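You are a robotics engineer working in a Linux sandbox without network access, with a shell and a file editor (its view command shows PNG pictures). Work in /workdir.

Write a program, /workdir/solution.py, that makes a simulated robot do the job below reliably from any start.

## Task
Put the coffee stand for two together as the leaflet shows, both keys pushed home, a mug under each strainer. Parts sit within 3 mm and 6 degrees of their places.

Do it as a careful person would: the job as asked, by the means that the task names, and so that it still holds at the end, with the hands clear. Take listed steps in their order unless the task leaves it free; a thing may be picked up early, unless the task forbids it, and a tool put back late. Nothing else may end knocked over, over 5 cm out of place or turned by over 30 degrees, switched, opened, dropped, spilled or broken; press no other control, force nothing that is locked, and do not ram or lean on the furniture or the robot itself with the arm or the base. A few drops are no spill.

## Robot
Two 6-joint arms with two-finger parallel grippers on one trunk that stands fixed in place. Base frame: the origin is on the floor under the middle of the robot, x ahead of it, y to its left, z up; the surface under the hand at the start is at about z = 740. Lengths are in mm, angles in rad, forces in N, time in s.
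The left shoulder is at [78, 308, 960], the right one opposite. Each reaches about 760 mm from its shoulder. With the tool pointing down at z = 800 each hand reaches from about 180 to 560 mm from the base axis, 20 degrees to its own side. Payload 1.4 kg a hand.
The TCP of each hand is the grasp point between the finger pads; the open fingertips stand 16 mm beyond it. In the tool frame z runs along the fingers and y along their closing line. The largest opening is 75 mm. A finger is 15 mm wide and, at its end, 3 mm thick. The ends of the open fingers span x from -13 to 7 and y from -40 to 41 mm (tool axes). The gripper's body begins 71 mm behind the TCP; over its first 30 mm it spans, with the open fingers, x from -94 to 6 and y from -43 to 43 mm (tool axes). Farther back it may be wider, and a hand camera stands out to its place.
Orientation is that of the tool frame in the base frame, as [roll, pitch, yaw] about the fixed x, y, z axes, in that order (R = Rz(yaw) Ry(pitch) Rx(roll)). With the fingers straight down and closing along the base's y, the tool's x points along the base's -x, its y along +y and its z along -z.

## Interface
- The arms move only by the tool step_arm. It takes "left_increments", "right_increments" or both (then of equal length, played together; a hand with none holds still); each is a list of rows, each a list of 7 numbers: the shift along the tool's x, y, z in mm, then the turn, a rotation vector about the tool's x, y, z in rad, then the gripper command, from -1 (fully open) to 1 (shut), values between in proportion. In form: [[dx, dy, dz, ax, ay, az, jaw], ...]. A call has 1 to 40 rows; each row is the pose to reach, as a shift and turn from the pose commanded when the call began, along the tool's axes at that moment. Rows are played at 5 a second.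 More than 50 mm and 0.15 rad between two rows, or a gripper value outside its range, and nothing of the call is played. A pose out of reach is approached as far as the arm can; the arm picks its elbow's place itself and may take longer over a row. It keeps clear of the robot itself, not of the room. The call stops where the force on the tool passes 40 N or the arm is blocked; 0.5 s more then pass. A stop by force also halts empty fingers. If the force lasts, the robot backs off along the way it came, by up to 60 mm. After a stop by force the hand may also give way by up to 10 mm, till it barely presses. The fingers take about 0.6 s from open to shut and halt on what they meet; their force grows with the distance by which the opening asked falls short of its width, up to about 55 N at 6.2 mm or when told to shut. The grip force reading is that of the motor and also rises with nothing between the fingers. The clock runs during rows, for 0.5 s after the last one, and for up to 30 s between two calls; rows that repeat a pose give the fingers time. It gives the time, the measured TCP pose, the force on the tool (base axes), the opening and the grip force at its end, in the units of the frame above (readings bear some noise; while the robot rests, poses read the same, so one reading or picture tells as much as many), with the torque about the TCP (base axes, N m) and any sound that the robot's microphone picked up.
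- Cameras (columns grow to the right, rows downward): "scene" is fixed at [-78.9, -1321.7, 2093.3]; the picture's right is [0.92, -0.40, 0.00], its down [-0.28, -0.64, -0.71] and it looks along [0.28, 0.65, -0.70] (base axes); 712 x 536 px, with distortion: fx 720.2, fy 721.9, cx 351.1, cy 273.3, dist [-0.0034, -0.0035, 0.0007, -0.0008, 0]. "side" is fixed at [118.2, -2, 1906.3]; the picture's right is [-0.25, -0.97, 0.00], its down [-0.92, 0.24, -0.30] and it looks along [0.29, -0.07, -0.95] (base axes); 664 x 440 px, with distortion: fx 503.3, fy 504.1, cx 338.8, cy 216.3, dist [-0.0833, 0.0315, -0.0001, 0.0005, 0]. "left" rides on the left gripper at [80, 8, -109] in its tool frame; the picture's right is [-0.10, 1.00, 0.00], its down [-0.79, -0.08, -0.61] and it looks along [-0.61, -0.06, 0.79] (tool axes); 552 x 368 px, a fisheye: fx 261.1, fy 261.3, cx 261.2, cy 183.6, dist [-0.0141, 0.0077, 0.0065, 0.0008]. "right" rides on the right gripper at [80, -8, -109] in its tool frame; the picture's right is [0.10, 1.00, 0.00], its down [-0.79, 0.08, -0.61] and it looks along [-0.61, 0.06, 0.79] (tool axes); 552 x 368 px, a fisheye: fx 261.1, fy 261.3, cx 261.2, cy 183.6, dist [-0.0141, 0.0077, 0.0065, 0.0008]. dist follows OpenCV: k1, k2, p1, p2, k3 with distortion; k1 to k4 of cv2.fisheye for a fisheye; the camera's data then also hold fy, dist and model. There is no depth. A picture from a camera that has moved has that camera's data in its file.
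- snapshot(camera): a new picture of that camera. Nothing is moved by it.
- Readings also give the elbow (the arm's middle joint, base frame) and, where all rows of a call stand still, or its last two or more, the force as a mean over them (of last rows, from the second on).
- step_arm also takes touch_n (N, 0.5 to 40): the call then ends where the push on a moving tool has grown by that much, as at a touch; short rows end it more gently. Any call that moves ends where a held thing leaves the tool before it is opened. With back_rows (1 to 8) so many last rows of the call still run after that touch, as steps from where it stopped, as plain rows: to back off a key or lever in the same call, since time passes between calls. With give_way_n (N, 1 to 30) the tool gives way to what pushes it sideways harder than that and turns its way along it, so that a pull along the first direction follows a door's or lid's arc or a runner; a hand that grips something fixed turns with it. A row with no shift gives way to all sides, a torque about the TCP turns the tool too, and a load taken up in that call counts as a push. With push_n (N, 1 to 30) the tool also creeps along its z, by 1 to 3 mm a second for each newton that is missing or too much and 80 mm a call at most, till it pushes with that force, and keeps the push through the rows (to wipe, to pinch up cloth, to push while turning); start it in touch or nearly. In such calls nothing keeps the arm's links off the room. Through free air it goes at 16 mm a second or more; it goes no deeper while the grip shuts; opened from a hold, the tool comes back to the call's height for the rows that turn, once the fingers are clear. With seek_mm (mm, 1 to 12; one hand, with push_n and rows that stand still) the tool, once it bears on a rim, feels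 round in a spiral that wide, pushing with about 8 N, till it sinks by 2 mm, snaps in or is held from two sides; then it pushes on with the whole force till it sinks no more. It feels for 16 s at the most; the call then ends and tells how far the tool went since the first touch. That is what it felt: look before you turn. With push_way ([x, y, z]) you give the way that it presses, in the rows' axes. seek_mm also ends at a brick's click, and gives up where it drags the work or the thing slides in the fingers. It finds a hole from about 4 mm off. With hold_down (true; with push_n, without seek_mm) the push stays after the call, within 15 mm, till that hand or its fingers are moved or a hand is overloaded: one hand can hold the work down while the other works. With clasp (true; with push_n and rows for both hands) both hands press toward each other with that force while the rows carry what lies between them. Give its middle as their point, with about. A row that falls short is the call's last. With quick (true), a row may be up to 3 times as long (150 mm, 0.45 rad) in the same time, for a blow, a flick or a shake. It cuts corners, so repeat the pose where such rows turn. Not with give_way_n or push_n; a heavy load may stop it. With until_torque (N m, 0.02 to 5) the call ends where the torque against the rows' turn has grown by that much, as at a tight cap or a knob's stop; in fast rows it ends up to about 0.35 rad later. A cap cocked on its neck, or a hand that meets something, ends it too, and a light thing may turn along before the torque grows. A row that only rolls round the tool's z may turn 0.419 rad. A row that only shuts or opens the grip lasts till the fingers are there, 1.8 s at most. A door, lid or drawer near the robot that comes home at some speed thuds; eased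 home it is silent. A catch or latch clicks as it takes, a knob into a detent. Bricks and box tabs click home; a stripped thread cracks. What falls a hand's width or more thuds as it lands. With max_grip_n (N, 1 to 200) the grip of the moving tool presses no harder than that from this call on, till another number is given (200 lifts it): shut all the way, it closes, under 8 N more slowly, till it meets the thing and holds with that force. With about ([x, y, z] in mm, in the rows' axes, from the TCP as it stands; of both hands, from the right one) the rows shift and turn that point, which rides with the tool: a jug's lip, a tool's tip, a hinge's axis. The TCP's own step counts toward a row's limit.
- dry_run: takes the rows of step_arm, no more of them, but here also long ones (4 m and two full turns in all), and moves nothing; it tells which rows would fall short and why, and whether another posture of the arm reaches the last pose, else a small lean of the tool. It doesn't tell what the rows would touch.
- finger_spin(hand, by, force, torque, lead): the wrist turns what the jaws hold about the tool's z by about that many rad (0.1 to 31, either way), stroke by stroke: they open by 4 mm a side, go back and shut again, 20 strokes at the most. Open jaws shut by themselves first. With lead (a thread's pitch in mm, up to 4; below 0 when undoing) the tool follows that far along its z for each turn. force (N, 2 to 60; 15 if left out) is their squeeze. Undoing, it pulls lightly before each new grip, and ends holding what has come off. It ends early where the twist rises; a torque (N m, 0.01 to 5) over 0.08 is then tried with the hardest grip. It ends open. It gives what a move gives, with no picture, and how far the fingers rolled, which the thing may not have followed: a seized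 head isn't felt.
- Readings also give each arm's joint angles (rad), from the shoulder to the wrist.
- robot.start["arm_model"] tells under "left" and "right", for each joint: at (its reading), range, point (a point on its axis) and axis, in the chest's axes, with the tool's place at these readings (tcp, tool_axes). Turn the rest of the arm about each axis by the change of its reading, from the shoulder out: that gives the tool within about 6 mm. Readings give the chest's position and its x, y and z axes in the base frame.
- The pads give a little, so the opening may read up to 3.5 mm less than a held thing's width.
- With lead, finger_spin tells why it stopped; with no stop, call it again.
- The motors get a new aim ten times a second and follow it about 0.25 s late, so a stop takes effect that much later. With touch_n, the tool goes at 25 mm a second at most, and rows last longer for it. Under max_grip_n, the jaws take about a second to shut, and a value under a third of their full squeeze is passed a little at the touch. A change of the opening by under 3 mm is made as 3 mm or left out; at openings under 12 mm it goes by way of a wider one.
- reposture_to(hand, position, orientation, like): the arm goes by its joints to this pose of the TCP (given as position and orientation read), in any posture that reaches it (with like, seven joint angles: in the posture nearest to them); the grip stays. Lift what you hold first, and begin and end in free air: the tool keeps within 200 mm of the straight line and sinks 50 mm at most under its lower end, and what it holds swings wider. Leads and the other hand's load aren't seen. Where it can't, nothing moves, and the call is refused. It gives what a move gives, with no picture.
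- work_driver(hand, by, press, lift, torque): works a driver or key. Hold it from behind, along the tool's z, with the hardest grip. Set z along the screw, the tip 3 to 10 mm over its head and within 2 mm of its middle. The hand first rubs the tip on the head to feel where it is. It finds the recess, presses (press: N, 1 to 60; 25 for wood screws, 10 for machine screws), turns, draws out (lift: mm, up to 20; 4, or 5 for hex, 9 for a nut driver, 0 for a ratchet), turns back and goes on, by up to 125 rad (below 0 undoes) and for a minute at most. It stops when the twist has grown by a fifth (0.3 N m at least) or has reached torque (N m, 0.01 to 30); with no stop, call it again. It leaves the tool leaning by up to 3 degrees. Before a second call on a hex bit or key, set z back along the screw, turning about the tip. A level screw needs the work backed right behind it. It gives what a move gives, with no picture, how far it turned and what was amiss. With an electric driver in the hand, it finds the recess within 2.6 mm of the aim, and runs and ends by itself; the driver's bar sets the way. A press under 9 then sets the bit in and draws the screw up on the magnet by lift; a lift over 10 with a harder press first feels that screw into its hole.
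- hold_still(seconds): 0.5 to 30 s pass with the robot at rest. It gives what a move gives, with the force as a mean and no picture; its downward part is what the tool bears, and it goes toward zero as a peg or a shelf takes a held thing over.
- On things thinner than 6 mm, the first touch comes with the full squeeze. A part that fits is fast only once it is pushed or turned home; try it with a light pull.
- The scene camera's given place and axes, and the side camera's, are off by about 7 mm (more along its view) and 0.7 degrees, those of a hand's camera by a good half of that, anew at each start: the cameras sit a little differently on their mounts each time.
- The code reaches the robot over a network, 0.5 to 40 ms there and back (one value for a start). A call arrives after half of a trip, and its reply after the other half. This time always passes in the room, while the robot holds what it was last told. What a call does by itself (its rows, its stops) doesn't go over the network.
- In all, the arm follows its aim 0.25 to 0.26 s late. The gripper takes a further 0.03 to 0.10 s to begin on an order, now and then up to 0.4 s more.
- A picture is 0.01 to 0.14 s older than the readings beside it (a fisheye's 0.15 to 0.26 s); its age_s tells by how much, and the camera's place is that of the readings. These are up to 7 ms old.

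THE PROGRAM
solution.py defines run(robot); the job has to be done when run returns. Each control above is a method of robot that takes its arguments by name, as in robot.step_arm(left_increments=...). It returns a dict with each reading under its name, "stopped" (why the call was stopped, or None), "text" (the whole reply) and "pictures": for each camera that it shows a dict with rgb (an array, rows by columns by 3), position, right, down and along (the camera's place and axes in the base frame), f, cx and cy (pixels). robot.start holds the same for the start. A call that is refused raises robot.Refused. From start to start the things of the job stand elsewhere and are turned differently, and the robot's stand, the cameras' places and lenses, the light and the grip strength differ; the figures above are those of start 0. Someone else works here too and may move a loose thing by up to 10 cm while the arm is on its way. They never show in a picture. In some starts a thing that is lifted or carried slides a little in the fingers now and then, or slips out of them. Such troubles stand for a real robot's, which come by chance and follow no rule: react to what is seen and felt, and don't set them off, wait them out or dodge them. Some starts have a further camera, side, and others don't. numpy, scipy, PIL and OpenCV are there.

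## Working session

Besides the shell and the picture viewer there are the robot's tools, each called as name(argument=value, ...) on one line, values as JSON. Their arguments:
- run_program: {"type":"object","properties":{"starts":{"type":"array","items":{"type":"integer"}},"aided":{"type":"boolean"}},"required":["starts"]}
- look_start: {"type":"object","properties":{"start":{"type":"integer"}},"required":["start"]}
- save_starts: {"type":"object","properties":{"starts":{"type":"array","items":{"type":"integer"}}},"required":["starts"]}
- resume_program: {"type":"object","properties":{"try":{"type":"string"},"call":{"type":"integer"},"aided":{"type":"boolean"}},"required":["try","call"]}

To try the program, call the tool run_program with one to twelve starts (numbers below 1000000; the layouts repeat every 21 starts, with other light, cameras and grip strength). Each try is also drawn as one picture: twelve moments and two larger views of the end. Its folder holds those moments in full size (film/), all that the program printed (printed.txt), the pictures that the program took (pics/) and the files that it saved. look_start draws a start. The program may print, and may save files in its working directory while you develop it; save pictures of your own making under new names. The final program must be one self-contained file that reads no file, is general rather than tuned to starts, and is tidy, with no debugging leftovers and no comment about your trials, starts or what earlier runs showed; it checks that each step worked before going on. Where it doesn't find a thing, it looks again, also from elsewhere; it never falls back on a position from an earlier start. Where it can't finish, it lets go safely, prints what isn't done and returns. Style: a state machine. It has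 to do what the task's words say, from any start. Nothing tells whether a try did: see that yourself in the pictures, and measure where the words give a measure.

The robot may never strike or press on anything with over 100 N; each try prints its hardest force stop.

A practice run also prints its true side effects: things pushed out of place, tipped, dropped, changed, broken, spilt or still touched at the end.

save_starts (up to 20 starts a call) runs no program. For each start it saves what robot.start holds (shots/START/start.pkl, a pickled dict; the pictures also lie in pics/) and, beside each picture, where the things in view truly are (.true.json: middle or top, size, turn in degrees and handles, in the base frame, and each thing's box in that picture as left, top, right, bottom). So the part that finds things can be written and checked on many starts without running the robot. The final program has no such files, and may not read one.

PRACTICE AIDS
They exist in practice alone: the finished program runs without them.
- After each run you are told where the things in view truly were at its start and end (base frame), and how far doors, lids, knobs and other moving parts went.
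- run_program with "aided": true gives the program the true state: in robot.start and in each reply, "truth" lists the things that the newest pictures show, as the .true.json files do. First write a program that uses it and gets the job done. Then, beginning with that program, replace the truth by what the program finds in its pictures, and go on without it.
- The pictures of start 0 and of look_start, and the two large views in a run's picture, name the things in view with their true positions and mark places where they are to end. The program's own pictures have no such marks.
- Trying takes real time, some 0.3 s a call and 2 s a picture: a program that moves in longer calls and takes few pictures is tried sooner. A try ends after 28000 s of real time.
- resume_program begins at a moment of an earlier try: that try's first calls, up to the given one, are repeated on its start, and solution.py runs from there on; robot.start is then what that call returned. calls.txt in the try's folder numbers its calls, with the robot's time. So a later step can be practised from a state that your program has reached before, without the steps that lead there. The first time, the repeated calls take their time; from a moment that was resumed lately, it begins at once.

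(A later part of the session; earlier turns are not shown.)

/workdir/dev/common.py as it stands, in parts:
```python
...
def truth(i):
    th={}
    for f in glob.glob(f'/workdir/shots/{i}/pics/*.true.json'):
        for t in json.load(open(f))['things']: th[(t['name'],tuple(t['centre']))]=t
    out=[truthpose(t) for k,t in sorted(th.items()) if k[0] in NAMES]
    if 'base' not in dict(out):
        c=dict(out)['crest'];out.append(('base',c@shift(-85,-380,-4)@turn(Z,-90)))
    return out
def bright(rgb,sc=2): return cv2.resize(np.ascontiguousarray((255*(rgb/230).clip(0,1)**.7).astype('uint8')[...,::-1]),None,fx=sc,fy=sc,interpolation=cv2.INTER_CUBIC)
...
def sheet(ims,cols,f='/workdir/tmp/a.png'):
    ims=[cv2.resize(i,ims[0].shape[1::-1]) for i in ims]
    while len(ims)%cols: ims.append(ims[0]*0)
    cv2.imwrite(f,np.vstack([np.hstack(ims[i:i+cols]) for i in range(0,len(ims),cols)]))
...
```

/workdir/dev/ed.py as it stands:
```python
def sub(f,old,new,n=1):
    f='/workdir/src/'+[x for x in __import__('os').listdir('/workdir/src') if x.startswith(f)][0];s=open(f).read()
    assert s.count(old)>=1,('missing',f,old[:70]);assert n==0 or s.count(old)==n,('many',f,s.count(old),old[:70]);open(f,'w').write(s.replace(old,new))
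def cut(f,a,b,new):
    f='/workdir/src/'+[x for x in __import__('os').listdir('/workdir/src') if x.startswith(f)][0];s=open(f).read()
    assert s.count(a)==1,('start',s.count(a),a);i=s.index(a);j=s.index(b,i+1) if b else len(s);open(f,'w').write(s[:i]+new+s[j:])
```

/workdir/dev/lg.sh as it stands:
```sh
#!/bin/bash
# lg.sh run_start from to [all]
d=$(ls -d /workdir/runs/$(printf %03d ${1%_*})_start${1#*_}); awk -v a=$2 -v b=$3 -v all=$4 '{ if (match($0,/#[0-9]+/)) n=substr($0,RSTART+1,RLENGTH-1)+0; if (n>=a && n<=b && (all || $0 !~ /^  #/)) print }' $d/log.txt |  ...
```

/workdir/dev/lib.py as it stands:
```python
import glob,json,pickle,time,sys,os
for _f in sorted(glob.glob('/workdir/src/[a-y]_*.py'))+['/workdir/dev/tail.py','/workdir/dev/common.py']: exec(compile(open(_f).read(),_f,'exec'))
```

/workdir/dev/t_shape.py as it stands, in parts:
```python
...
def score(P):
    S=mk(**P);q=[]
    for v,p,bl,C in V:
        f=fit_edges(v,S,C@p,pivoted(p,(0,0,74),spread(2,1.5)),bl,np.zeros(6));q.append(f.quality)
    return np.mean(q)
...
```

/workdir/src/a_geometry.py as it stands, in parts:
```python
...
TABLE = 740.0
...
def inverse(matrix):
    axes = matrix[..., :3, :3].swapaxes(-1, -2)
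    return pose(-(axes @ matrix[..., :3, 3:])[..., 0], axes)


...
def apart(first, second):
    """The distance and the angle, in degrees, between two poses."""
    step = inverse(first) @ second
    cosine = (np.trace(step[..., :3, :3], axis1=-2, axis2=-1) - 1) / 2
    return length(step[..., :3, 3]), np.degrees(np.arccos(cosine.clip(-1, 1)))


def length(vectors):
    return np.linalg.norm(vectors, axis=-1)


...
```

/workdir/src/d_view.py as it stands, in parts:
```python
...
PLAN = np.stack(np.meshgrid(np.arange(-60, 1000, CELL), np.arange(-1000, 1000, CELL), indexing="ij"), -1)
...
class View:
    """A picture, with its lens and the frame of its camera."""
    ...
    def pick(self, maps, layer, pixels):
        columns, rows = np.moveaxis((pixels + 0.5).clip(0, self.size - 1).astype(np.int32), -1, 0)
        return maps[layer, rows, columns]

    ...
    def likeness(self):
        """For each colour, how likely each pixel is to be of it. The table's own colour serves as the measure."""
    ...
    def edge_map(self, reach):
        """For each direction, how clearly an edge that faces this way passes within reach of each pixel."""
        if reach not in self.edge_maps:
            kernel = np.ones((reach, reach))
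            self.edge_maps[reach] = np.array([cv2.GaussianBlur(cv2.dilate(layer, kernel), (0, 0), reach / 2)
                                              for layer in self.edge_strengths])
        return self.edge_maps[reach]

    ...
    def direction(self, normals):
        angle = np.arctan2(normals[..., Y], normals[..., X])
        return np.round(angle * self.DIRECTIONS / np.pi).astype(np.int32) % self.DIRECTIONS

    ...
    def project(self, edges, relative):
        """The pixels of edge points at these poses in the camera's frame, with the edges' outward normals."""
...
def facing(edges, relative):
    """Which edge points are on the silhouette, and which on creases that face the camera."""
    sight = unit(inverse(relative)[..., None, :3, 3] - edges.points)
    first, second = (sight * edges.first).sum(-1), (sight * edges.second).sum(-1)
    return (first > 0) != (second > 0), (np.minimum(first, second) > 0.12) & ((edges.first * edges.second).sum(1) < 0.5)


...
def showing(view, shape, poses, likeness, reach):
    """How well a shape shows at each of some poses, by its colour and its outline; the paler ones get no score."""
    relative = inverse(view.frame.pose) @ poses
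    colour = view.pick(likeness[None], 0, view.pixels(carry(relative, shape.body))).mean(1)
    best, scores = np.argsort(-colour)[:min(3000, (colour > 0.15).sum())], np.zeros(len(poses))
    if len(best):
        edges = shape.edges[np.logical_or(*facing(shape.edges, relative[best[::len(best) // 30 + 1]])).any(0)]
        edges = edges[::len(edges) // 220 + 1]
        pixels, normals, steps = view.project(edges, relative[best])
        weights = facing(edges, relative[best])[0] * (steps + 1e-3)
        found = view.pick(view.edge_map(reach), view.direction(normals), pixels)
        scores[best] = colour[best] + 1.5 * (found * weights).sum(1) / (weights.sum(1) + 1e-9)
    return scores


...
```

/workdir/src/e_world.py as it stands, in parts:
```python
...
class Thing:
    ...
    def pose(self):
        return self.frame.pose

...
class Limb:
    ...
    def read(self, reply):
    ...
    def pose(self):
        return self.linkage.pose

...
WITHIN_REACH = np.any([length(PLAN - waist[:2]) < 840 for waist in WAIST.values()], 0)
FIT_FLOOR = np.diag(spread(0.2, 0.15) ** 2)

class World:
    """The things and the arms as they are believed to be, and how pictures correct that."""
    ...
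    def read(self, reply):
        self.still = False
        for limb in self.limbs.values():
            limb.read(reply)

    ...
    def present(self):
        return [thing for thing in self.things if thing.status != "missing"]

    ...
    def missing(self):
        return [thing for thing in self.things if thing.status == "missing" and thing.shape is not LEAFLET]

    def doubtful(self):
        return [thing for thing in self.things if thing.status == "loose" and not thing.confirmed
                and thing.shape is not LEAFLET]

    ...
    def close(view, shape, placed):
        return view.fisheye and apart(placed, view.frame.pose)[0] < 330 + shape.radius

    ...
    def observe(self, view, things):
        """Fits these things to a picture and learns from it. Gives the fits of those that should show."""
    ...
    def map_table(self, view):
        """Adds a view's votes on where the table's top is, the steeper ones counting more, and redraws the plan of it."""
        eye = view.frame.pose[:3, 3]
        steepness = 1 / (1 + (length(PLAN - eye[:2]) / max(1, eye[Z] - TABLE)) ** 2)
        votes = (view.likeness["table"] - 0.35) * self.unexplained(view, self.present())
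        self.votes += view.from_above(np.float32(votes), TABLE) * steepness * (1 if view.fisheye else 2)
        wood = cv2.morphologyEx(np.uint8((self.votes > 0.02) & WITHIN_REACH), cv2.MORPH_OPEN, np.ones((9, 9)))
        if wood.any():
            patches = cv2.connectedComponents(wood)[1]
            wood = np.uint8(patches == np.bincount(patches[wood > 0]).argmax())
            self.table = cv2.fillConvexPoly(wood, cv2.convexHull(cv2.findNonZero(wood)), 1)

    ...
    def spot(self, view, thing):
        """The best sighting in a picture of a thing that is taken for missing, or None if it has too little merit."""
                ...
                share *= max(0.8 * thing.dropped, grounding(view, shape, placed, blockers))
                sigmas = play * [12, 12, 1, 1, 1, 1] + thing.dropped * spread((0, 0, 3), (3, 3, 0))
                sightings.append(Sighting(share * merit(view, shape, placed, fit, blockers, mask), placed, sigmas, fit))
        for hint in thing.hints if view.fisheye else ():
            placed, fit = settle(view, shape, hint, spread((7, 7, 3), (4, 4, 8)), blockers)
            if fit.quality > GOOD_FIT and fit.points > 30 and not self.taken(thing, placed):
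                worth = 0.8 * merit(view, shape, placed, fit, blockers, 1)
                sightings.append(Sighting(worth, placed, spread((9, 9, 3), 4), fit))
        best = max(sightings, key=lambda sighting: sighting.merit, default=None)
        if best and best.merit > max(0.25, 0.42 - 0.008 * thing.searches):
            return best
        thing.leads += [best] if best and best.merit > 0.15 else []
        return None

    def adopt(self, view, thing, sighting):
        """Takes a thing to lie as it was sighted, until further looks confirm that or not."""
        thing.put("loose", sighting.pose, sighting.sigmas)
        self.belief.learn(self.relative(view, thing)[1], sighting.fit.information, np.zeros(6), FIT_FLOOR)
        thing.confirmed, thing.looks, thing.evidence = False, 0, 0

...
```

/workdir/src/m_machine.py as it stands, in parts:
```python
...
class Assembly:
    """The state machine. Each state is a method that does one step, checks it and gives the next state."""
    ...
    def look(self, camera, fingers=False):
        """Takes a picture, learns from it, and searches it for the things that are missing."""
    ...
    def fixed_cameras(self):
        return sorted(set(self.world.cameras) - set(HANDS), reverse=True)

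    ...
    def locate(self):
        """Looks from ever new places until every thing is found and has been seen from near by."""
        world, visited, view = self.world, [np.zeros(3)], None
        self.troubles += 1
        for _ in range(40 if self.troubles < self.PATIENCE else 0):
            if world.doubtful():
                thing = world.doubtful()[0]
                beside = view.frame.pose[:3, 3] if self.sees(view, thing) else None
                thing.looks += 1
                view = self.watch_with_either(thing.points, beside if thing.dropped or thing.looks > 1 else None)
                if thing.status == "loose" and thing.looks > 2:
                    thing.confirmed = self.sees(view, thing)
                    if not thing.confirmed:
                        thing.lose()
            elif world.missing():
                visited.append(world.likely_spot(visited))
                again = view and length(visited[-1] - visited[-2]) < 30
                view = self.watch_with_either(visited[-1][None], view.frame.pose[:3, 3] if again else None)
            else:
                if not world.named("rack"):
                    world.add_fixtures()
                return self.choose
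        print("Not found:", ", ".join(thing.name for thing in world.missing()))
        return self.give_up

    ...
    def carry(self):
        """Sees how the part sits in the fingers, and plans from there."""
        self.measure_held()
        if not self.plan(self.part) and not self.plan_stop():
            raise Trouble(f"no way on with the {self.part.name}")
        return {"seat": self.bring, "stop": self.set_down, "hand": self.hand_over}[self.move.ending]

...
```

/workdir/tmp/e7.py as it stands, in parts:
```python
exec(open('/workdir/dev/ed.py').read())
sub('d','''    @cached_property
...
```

View /workdir/tmp/a.png

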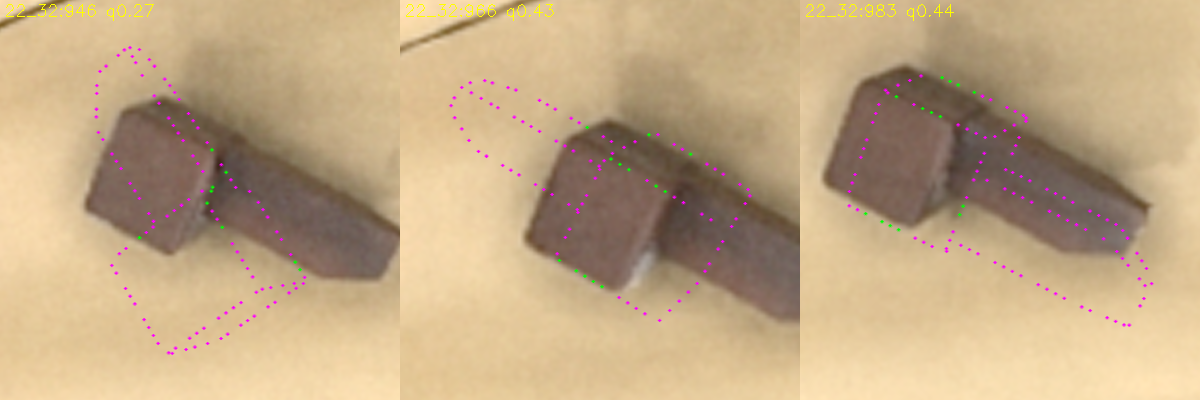

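```bash
cd /workdir; export OMP_NUM_THREADS=1; cat > dev/t_det.py <<'E'
# t_det.py cams : first detection on the saved starts
exec(open('/workdir/dev/lib.py').read())
if os.environ.get('EX'): exec(open(os.environ['EX']).read())
cams=sys.argv[1].split(',');tot={}
for i in (map(int,sys.argv[2:]) if sys.argv[2:] else range(20)):
    s=pickle.load(open(f'/workdir/shots/{i}/start.pkl','rb'));tr=truth(i)
    class R: start=s
    m=Assembly(R());w=m.world
    for c in cams:
        if c not in s['pictures']: continue
        v=View(s['pictures'][c],w.cameras[c]);w.observe(v,w.present());w.map_table(v)
        for t in w.things:
            if t.status=='missing' and (g:=w.spot(v,t)): w.adopt(v,t,g)
    txt=''
    for t in w.things:
        k=t.name
        if t.status=='missing': res='miss'
        elif k=='leaflet': q=inverse(dict(tr)['base'])@t.pose;res='false' if length(q[:3,3]-[0,270,0])>110 else 'ok'
        else: mid=pose(t.shape.middle);res='false' if min([apart(M@mid,t.pose@mid)[0] for n,M in tr if n==k])>60 else 'ok'
        if res!='ok': tot[k,res]=tot.get((k,res),0)+1
print(cams,sorted(tot.items()))
E
cat > tmp/x1.py <<'E'
def showing(view, shape, poses, likeness, reach):
    relative = inverse(view.frame.pose) @ poses
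    colour = view.pick(likeness[None], 0, view.pixels(carry(relative, shape.body))).mean(1)
    best, scores = np.argsort(-colour)[:min(3000, (colour > 0.15).sum())], np.zeros(len(poses))
    if len(best):
        edges = shape.edges[np.logical_or(*facing(shape.edges, relative[best[::len(best) // 30 + 1]])).any(0)]
        edges = edges[::len(edges) // 220 + 1]
        pixels, normals, steps = view.project(edges, relative[best])
        weights = facing(edges, relative[best])[0] * (steps + 1e-3)
        found = view.pick(view.edge_map(reach), view.direction(normals), pixels)
        found = found + 0.5 * view.pick(view.likeness["table"][None], 0, pixels + (reach + 1) * normals)
        scores[best] = colour[best] + 1.5 * (found * weights).sum(1) / (weights.sum(1) + 1e-9)
    return scores
E
(python3 dev/t_det.py side; python3 dev/t_det.py scene) > tmp/o1 & (EX=tmp/x1.py python3 dev/t_det.py side; EX=tmp/x1.py python3 dev/t_det.py scene) > tmp/o2; wait; cat tmp/o1 tmp/o2
```

```text
['side'] [(('base', 'miss'), 4), (('board', 'miss'), 9), (('crest', 'miss'), 5), (('dish', 'miss'), 15), (('key', 'false'), 3), (('key', 'miss'), 8), (('leaflet', 'false'), 3), (('leaflet', 'miss'), 8), (('mug', 'miss'), 13), (('post', 'miss'), 11), (('strainer', 'false'), 1), (('strainer', 'miss'), 16)]
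['scene'] [(('base', 'miss'), 9), (('board', 'miss'), 10), (('crest', 'miss'), 8), (('dish', 'miss'), 18), (('key', 'false'), 1), (('key', 'miss'), 14), (('leaflet', 'miss'), 13), (('mug', 'miss'), 19), (('post', 'miss'), 16), (('strainer', 'false'), 1), (('strainer', 'miss'), 19)]
['side'] [(('base', 'miss'), 4), (('board', 'miss'), 9), (('crest', 'miss'), 5), (('dish', 'miss'), 14), (('key', 'false'), 3), (('key', 'miss'), 7), (('leaflet', 'false'), 3), (('leaflet', 'miss'), 8), (('mug', 'miss'), 13), (('post', 'miss'), 11), (('strainer', 'false'), 1), (('strainer', 'miss'), 16)]
['scene'] [(('base', 'miss'), 9), (('board', 'miss'), 11), (('crest', 'miss'), 8), (('dish', 'miss'), 18), (('key', 'false'), 3), (('key', 'miss'), 12), (('leaflet', 'miss'), 13), (('mug', 'false'), 1), (('mug', 'miss'), 19), (('post', 'miss'), 15), (('strainer', 'miss'), 19)]
```

```bash
cd /workdir; export OMP_NUM_THREADS=1; cat > tmp/x0.py <<'E'
exec(open('/workdir/src_bak9/e_world.py').read())
E
(EX=tmp/x0.py python3 dev/t_det.py side) > tmp/o1 & (EX=tmp/x0.py python3 dev/t_det.py scene) > tmp/o2; wait; cat tmp/o1 tmp/o2; cat dev/t_det2.py
```

```text
['side'] [(('base', 'miss'), 4), (('board', 'miss'), 6), (('crest', 'miss'), 5), (('dish', 'miss'), 15), (('key', 'false'), 3), (('key', 'miss'), 8), (('leaflet', 'false'), 3), (('leaflet', 'miss'), 8), (('mug', 'miss'), 13), (('post', 'miss'), 9), (('strainer', 'false'), 1), (('strainer', 'miss'), 18)]
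['scene'] [(('base', 'miss'), 9), (('board', 'miss'), 9), (('crest', 'miss'), 7), (('dish', 'miss'), 17), (('key', 'false'), 2), (('key', 'miss'), 12), (('leaflet', 'miss'), 13), (('mug', 'miss'), 15), (('post', 'miss'), 12), (('strainer', 'miss'), 19)]
# t_det2.py run_start.. : replays the first fixed-camera looks of a run with the current code
exec(open('/workdir/dev/lib.py').read())
from types import SimpleNamespace as NS
for r in sys.argv[1:]:
    d=rundir(r);fs=sorted(glob.glob(d+'/ck/pic*.pkl'))[:2];t0=time.time();m=None;tr={}
    for k,name,a,rep in calls(d+'/calls.pkl'):
        t=rep.get('truth');t=t if isinstance(t,list) else (t or {}).get('things',[])
        for x in t:
            if x['name'] in NAMES: tr[(x['name'],tuple(np.round(x['centre'],-1)))]=x
        if k>18: break
    tr=[truthpose(x) for x in tr.values()];ims=[]
    for f in fs:
        n=int(f[-8:-4]);m1,v,cam=at_look(r,n)
        if cam in HANDS: continue
        m=m or m1;pic=pickle.load(open(f,'rb'));m.robot=NS(snapshot=lambda camera:{'pictures':{camera:pic}});v=_look(m,cam)
    txt=''
    for t in m.world.things:
        if t.status=='missing': txt+=f' {t.name}:--';continue
        if t.name=='leaflet': continue
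        c=[length(carry(M,[t.shape.middle])[0]-carry(t.pose,[t.shape.middle])[0]) for k,M in tr if k==t.name]
        if c and min(c)>50: txt+=f' {t.name}[{min(c):.0f}]'
    print(r,'%.0fs'%(time.time()-t0),'table',int(m.world.table.sum()*CELL**2/1e4)/100,txt,flush=True)
```

```bash
cd /workdir; export OMP_NUM_THREADS=1; cat > tmp/t7.py <<'E'
exec(open('/workdir/dev/lib.py').read())
ims=[]
for i in range(0,12):
    s=pickle.load(open(f'/workdir/shots/{i}/start.pkl','rb'));w=World(s);v=View(s['pictures']['scene'],w.cameras['scene']);w.map_table(v)
    im=bright(v.rgb,1);cs=cv2.findContours(w.table,0,1)[0]
    for c in cs:
        P=PLAN[c[:,0,1],c[:,0,0]];u=v.pixels(carry(inverse(v.frame.pose),np.c_[P,np.full(len(P),TABLE)]));cv2.polylines(im,[np.int32(u)],1,(0,0,255),2)
    cv2.putText(im,f'{i} {"side" in s["pictures"]}',(4,30),0,1,(0,255,255),2);ims.append(cv2.resize(im,(400,300)))
sheet(ims,4)
E
python3 tmp/t7.py
```

```text
(no output)
```

View /workdir/tmp/a.png

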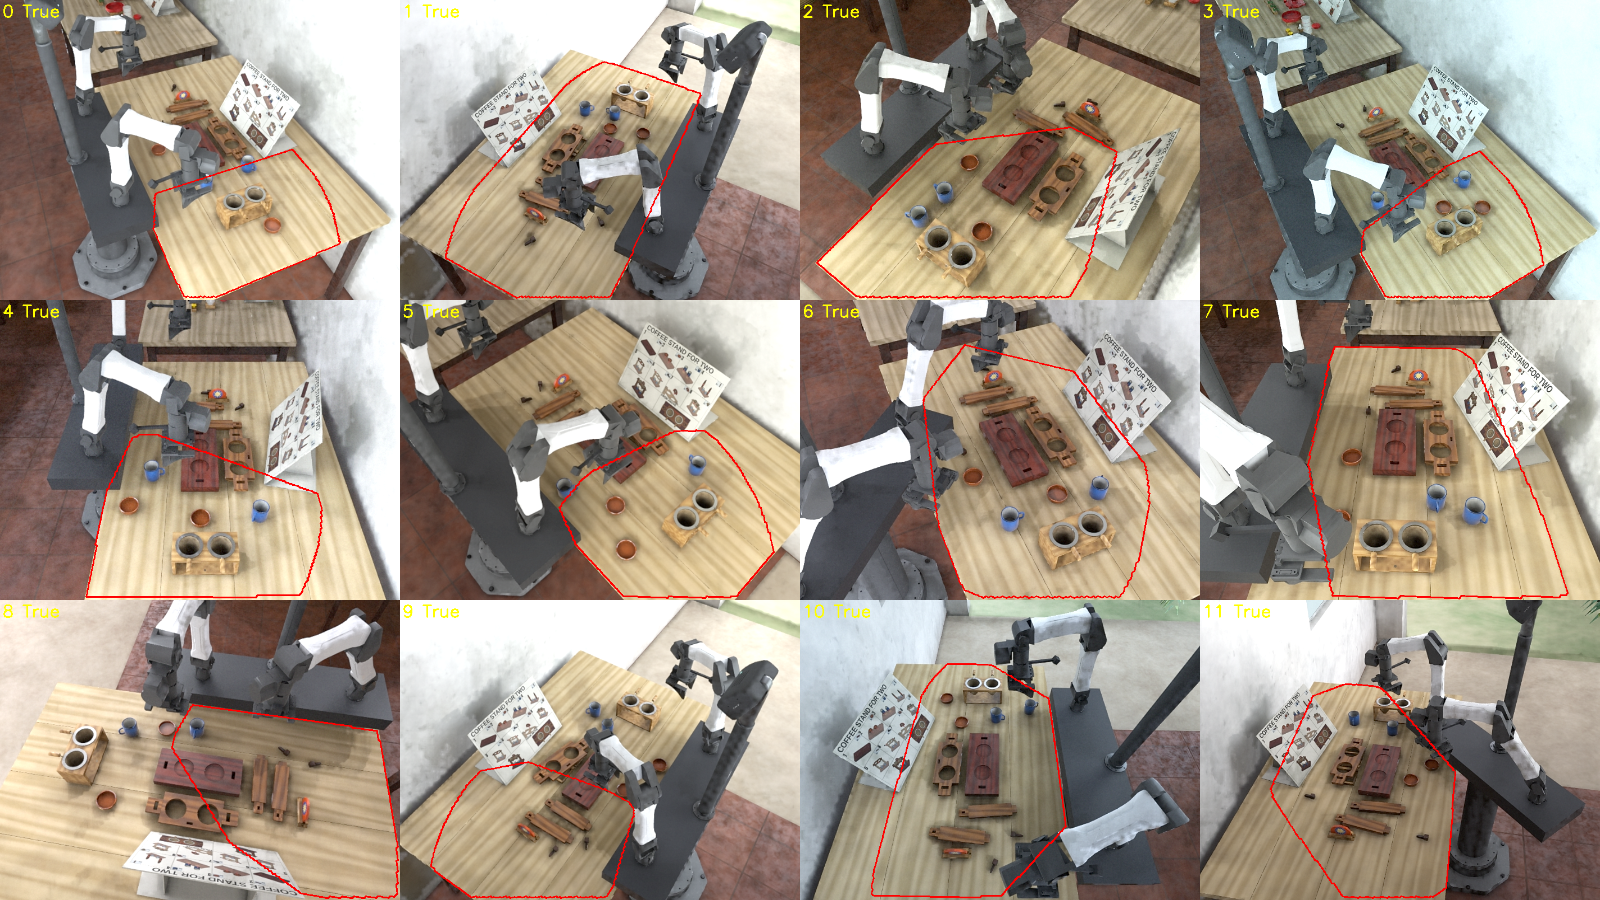

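```bash
cd /workdir; export OMP_NUM_THREADS=1; cat > tmp/e1.py <<'E'
exec(open('/workdir/dev/ed.py').read())
sub('e','''            wood = np.uint8(patches == np.bincount(patches[wood > 0]).argmax())
''','''            kept = [np.bincount(patches[wood > 0]).argmax(), *np.unique(patches[(wood > 0) & AHEAD])]
            wood = np.uint8(np.isin(patches, kept))
''')
sub('e','''FIT_FLOOR = np''','''AHEAD = length(PLAN - (450, 0)) < 400
FIT_FLOOR = np''')
sub('e','''        best = max(sightings, key=lambda sighting: sighting.merit, default=None)
''','''        best = max(sightings, key=lambda one: one.merit * (1 + 0.3 * self.close(view, shape, one.pose)), default=None)
''')
sub('m','''        world, visited, view = self.world, [np.zeros(3)], None
        self.troubles += 1
        for _ in range(40 if self.troubles < self.PATIENCE else 0):
            if world.doubtful():
''','''        world, visited, view = self.world, [np.zeros(3)], None
        self.troubles += 1
        overviews = itertools.cycle([None, *self.fixed_cameras(), None, None, None])
        for _ in range(60 if self.troubles < self.PATIENCE else 0):
            if world.doubtful():
''')
sub('m','''            elif world.missing():
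                visited.append(''','''            elif world.missing() and (camera := next(overviews)):
                self.look(camera)
            elif world.missing():
                visited.append(''')
E
python3 tmp/e1.py; (python3 dev/t_det.py side; python3 dev/t_det.py scene) > tmp/o1 & (EX=tmp/x1.py python3 dev/t_det.py side; EX=tmp/x1.py python3 dev/t_det.py scene) > tmp/o2; wait; cat tmp/o1 tmp/o2 | sed "s/[(),']//g"
```

```text
[side] [base miss 1 board miss 2 crest miss 1 dish miss 8 key false 2 key miss 5 leaflet false 3 leaflet miss 1 mug miss 11 post miss 3 strainer miss 8]
[scene] [base miss 3 board miss 1 crest miss 2 dish miss 7 key false 1 key miss 4 leaflet false 2 leaflet miss 4 mug miss 4 post miss 3 strainer false 1 strainer miss 8]
[side] [base miss 1 board miss 2 crest miss 1 dish miss 7 key false 2 key miss 3 leaflet false 2 leaflet miss 2 mug miss 10 post miss 3 strainer miss 9]
[scene] [base miss 4 board miss 2 crest miss 1 dish miss 8 key miss 4 leaflet false 1 leaflet miss 3 mug miss 4 post miss 4 strainer miss 8]
```

```bash
cd /workdir; export OMP_NUM_THREADS=1; cat > tmp/e1.py <<'E'
exec(open('/workdir/dev/ed.py').read())
sub('d','''        found = view.pick(view.edge_map(reach), view.direction(normals), pixels)
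        scores[best]''','''        found = view.pick(view.edge_map(reach), view.direction(normals), pixels)
        found += 0.5 * view.pick(view.likeness["table"][None], 0, pixels + (reach + 1) * normals)
        scores[best]''')
sub('d','by its colour and its outline; the paler ones get no score.','by its colour, its outline and the table round it.')
E
python3 tmp/e1.py
W=250 dev/lg.sh 22_1 335 362 all | grep -v "joints allow a turn about the tool's z of: [^h]*$" | grep -v '^ post\|TRUTH' | cut -c1-330; grep '^!!' runs/022_start1/log.txt | grep -v 'None | [a-z]* joints allow' | cut -c1-500
```

```text
 #335 433.3 l n1 d[-0.9 1.3 -5.6] p[269.4 122.8 782.4] F[0.5 -0.6 -0.4] g67.6 0.0 
 #336 434.2 l n2 d[-0.4 0.6 -17.5] p[269. 124.4 799.2] F[-0.6 -0.7 -1.3] g67.6 0.0 
 #337 435.3 l n2 d[-0.2 0.9 -17.9] p[270.2 126.4 816.5] F[5. -3.3 -1.3] g67.6 0.1 
 #338 436.0 l n1 d[0. 0. 0.] p[270.5 126.3 816.9] F[-0.3 0.6 -0.8] g67.6 0.0 
LOOK #339 left 2.3s bas:0.65/237 pos:0.54/204 mug:0.72/154 mug:0.75/147 dis:0.75/72 dis:0.78/54 str:0.71/33 boa:0.84/31 | 
PLAN post 0.6s left w50 tcp[11.5 0. 118.2] z[-0.82 0. -0.57] > seat [441. -80.1 753.] cost 2.5
STATE #339 t=436 real=631 fetch post
 #340 439.1 l n9 d[-43. -8. 21.7] p[251.9 89.1 803.6] F[0.1 -0.3 0.4] g67.6 0.1 
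TROUBLE the left arm was stopped
STATE #340 t=439 real=633 recover post
STATE #340 t=439 real=633 choose post
 #341 442.5 l n14 d[262.9 28. 9.3] p[348.8 310.1 914.2] F[2. -1.3 1.4] g67.6 0.1 
 #342 445.8 l n14 d[238.3 106.8 -83.1] p[196.8 508.4 1026.5] F[0.7 1.8 1.2] g67.6 0.0 
LOOK #343 side 0.9s boa:0.76/225 lea:0.83/191 bas:0.81/151 pos:0.69/82 pos:0.75/66 str:0.81/58 mug:0.83/51 str:0.90/50 mug:0.78/48 cre:0.81/20 dis:0.61/19 key:0.84/18 dis:0.72/16 key:0.69/15 | 
STATE #343 t=446 real=638 locate post
 #344 449.4 l n12 d[301.3 -295.7 43.7] p[261.8 123.4 856.7] F[0.4 1.2 2.6] g67.6 0.1 
 #345 450.5 l n3 d[0. 0. 0.] p[261.6 124. 856.2] F[-0.1 -0.8 0.2] g74.8 0.1 {'max_grip_n': 200} 
 #346 451.2 l n1 d[0. 0. 0.] p[261.6 124. 856.2] F[0.9 -0.7 1.1] g74.8 0.1 
LOOK #347 left 2.1s bas:0.44/284 pos:0.56/228 mug:0.70/143 pos:0.69/115 boa:0.70/105 lea:0.57/100 dis:0.77/65 mug:0.75/62 key:0.79/59 dis:0.76/39 cre:0.82/21 | 
STATE #347 t=451 real=644 choose post
 #348 454.7 l n12 d[-226.3 341.3 -115.2] p[196.1 505.9 1026.1] F[1.2 -0.4 -1.6] g74.8 0.1 
LOOK #349 side 1.0s boa:0.75/225 lea:0.83/191 bas:0.79/151 pos:0.71/81 pos:0.76/66 str:0.81/58 mug:0.82/52 str:0.90/50 mug:0.78/48 cre:0.82/20 dis:0.65/19 key:0.82/18 dis:0.72/16 key:0.66/15 | 
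PLAN post 0.2s left w50 tcp[12. 0. 141.2] z[-0.87 0. -0.5] > seat [440.9 -80.2 753.] cost 2.8
STATE #349 t=455 real=647 fetch post
 #350 456.5 l n3 d[0. 0. 0.] p[196.8 506.5 1027.8] F[-0.1 -0.6 -0.8] g67.6 0.0 {'max_grip_n': 200} 
 #351 460.0 l n15 d[97.4 -258.3 65.5] p[354.3 299.4 921.7] F[4.2 -1.9 0.9] g67.6 0.1 
 #352 463.3 l n14 d[-30.5 -268.9 77.9] p[250.4 70.2 809.4] F[-0.3 1.4 0.1] g67.6 0.0 
TROUBLE the left arm was stopped
STATE #352 t=463 real=654 recover post
STATE #352 t=463 real=654 choose post
 #353 466.7 l n14 d[275.7 38.6 7.1] p[356.2 304. 920.6] F[-0.6 -0.1 -0.5] g67.6 0.0 
 #354 470.0 l n14 d[243.4 110.6 -80.9] p[198.9 506.3 1027.] F[2.9 1.6 1.1] g67.6 0.0 
LOOK #355 side 1.0s boa:0.75/225 lea:0.83/191 bas:0.79/151 pos:0.71/80 pos:0.74/66 str:0.81/59 mug:0.82/52 str:0.90/50 mug:0.81/48 cre:0.81/20 dis:0.62/19 key:0.85/18 dis:0.73/16 key:0.70/15 | 
STATE #355 t=470 real=659 locate post
 #356 473.6 l n12 d[298.2 -296.7 43.7] p[265.1 122.6 863.6] F[-1.8 2.9 0.3] g67.6 0.1 
 #357 474.9 l n3 d[0. 0. 0.] p[264.3 123.4 862.7] F[-0.7 0.9 -0.6] g74.8 0.1 {'max_grip_n': 200} 
 #358 475.6 l n1 d[0. 0. 0.] p[264.4 123.4 862.7] F[-0.9 1.5 0.2] g74.8 0.0 
LOOK #359 left 2.2s pos:0.63/356 bas:0.53/277 boa:0.71/144 mug:0.72/126 lea:0.43/80 pos:0.70/76 key:0.77/64 dis:0.76/56 str:0.62/46 cre:0.79/37 key:0.57/26 dis:0.73/15 | 
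STATE #359 t=476 real=665 choose post
 #360 479.1 l n12 d[19.5 371.7 -201.8] p[199. 506.9 1024.4] F[0.4 -0.4 -2.6] g74.8 0.0 
LOOK #361 side 1.1s boa:0.76/225 lea:0.83/191 bas:0.81/152 pos:0.71/80 pos:0.75/66 str:0.81/59 mug:0.83/52 str:0.90/50 mug:0.78/48 cre:0.81/20 dis:0.60/19 key:0.84/18 dis:0.73/16 key:0.69/15 | 
PLAN post 0.4s right w50 tcp[11.1 0. 118.9] z[-0.91 0. -0.42] > seat [440.9 -80.1 753.] cost 2.8
STATE #361 t=479 real=670 fetch post
 #362 481.1 r n3 d[0. 0. 0.] p[201.2 -484.7 1016.] F[-0.2 -1.4 -0.5] g67.9 0.0 {'max_grip_n': 200} 
!! None | left hand out of reach, approached as far as the arm can: row 9 (row 9: the arm would meet the robot's body; short by 5.0 mm and 0.052 rad) left joints allow a turn about the tool's z of: [0.0, -2.793]
!! None | left hand out of reach, approached as far as the arm can: row 14 (row 14: the arm would meet the robot's body; short by 6.0 mm and 0.035 rad) left joints allow a turn about the tool's z of: [0.0, -2.793]
!! stopped in row 11 (left hand): the held thing left the tool; the commanded pose is now the measured one | left joints allow a turn about the tool's z of: [3.665, -0.524] stopped in row 11 (left hand): the held thing left the tool; the commanded pose is now the measured one
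!! stopped in row 1 (right hand): the held thing left the tool; the commanded pose is now the measured one | right joints allow a turn about the tool's z of: [2.269, -1.92] stopped in row 1 (right hand): the held thing left the tool; the commanded pose is now the measured one
```

```bash
cd /workdir && ls && wc -l src/* && cat dev/mk.sh
```

```text
dev
pics
runs
shots
solution.py
src
src_bak1
src_bak2
src_bak3
src_bak4
src_bak5
src_bak6
src_bak7
src_bak8
src_bak9
start0
tmp
   164 src/a_geometry.py
   264 src/b_shapes.py
   130 src/c_belief.py
   304 src/d_view.py
   434 src/e_world.py
   174 src/f_parts.py
   282 src/g_plan.py
   175 src/h_arm.py
   637 src/m_machine.py
  2564 total
#!/bin/bash
# mk.sh final            -> solution.py without tail
# mk.sh [python lines]   -> solution.py with dev tail; extra lines (RESUME=..., STOP_AT=...) or @file appended
cd /workdir; cat src/[a-y]_*.py > solution.py
if [ "$1" != final ]; then cat dev/tail.py >> solution.py
for a in "$@"; do if [[ $a == @* ]]; then cat "${a:1}" >> solution.py; else echo "$a" >> solution.py; fi; done; fi
python3 -c "import ast;ast.parse(open('/workdir/solution.py').read())"
```

```bash
cd /workdir && export OMP_NUM_THREADS=1 && dev/mk.sh "limit(5400,12)" && cat dev/t_dry.py && (nohup python3 dev/t_dry.py 0 1 2 3 4 5 6 7 8 9 > tmp/dryA.txt 2>&1 &) ; (nohup python3 dev/t_dry.py 10 11 12 13 14 15 16 17 18 19 > tmp/dryB.txt 2>&1 &) ; sleep 1; echo ok
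```

```text
# t_dry.py [starts] : the state machine on an exact fake robot, looks stubbed; FROM=name starts at that step
exec(open('/workdir/dev/lib.py').read())
from types import SimpleNamespace as NS
Assembly.enter,Assembly.plan=_enter,_plan
class Fake:
    class Refused(Exception): pass
    def __init__(s,start): s.start=start;s.r={k:v for k,v in start.items() if k!='pictures'};s.n=0;s.width={h:0 for h in HANDS}
    def step_arm(s,**k):
        h='left' if 'left_increments' in k else 'right';rows=np.array(k[h+'_increments']);s.n+=1
        P=from_twist(np.r_[np.zeros((1,6)),rows[:,:6]]);d,a=apart(P[:-1],P[1:]);assert len(rows)<=40 and d.max()<50 and a.max()<8.6,(len(rows),d.max(),a.max())
        T=pose(s.r[h+'_position'],Rotation.from_euler('xyz',s.r[h+'_orientation']).as_matrix())@P[-1]
        s.r[h+'_position']=T[:3,3];s.r[h+'_orientation']=Rotation.from_matrix(T[:3,:3]).as_euler('xyz')
        s.r[h+'_finger_gap']=max((1-rows[-1,6])*37.5,s.width[h]);return dict(s.r,stopped=None,text='')
def look(m,camera,fingers=False):
    m.robot.looks+=1;return NS(fits={t:NS(quality=.8) for t in m.world.present()},frame=m.world.cameras[camera],fisheye=camera in HANDS)
def press(a,goal,way,point,*x,**k): a.glide(goal);a.settle(goal,.1);return 0
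_ci=Assembly.close_in
def close_in(m,hand,grasp,target): m.robot.width[hand]=0;_ci(m,hand,grasp,target);m.robot.width[hand]=29 if m.part.status=='fitted' else grasp.widths-.5
def enter(m,state):
    n=state.__name__
    if n in ('fetch','hand_over','set_down','drive','inspect','recover','give_up') : m.txt+=' '+(f'{m.part.name}:{m.move.hand[0]}{m.move.grasp.widths:.0f}({m.move.cost:.0f})' if n=='fetch' else n)
    try: return state()
    except Trouble as e: m.txt+=f' [{n}: {e}]';raise
Assembly.look,Arm.press,Assembly.close_in,Assembly.enter,Assembly.PATIENCE=look,press,close_in,enter,6
_travel=Arm.travel
def travel(a,goal,scene):
    try: _travel(a,goal,scene)
    except Trouble:
        if os.environ.get('WHY'):
            L=a.limb.linkage;q,room=L.reach(goal);out=f'{a.hand} room {room:.2f}'
            for nm,ang in (('from',L.true_angles),('to',q)):
                Bs=place_balls(L.stance,arm_balls(a.hand,ang,a.limb.hand_and_load()));C=scene.clearance(Bs);b=C.argmin();nh=len(hand_balls(a.hand,0.));nl=len(a.limb.hand_and_load())
                d={t.name:t.shape.distance(carry(inverse(t.pose),Bs[b:b+1,:3]))[0] for t in a.world.present() if t is not a.limb.held};d['table']=Bs[b,2]-TABLE;d['trunk']=TRUNK.distance(Bs[b:b+1,:3])[0];d['arm']=(length(scene.balls[:,:3]-Bs[b,:3])-scene.balls[:,3]).min()
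                out+=f" | {nm} {forward(a.hand,ang)[0][:3,3].round()} J{np.degrees(ang).round()} {C[b]:.1f} {'load' if nh<=b<nl else ballname(b if b<nh else b-nl+nh,len(C)-nl+nh)}/{min(d,key=d.get)}"
            print(out,file=sys.stderr)
        raise
Arm.travel=travel
import io,contextlib
for i in (map(int,sys.argv[1:]) if sys.argv[1:] else range(20)):
    t0=time.time();s=pickle.load(open(f'/workdir/shots/{i}/start.pkl','rb'));r=Fake(s);r.looks=0;m=Assembly(r);w,B=true_world(i);m.txt=''
    m.world=w;m.base=w.named('base')[0];m.arms={h:Arm(r,w,h) for h in HANDS}
    for t in w.things: t.confirmed=True
    for seat in m.seats if os.environ.get('FROM') else ():
        if seat.kind.name==os.environ['FROM']: break
        seat.part=next(t for t in w.named(seat.kind.name) if t.status=='loose');seat.part.put('fitted',seat.local,spread(.3,.1),m.base.frame)
    o=io.StringIO()
    try:
        with contextlib.redirect_stdout(o): m.run(m.choose)
    except Exception: m.txt+='\n'+traceback.format_exc()[-700:]
    print(i,f'{time.time()-t0:.0f}s {r.n}c {r.looks}l',m.txt,'|',[l for l in o.getvalue().splitlines() if not l.startswith('Trouble')] or '',flush=True)
ok
```

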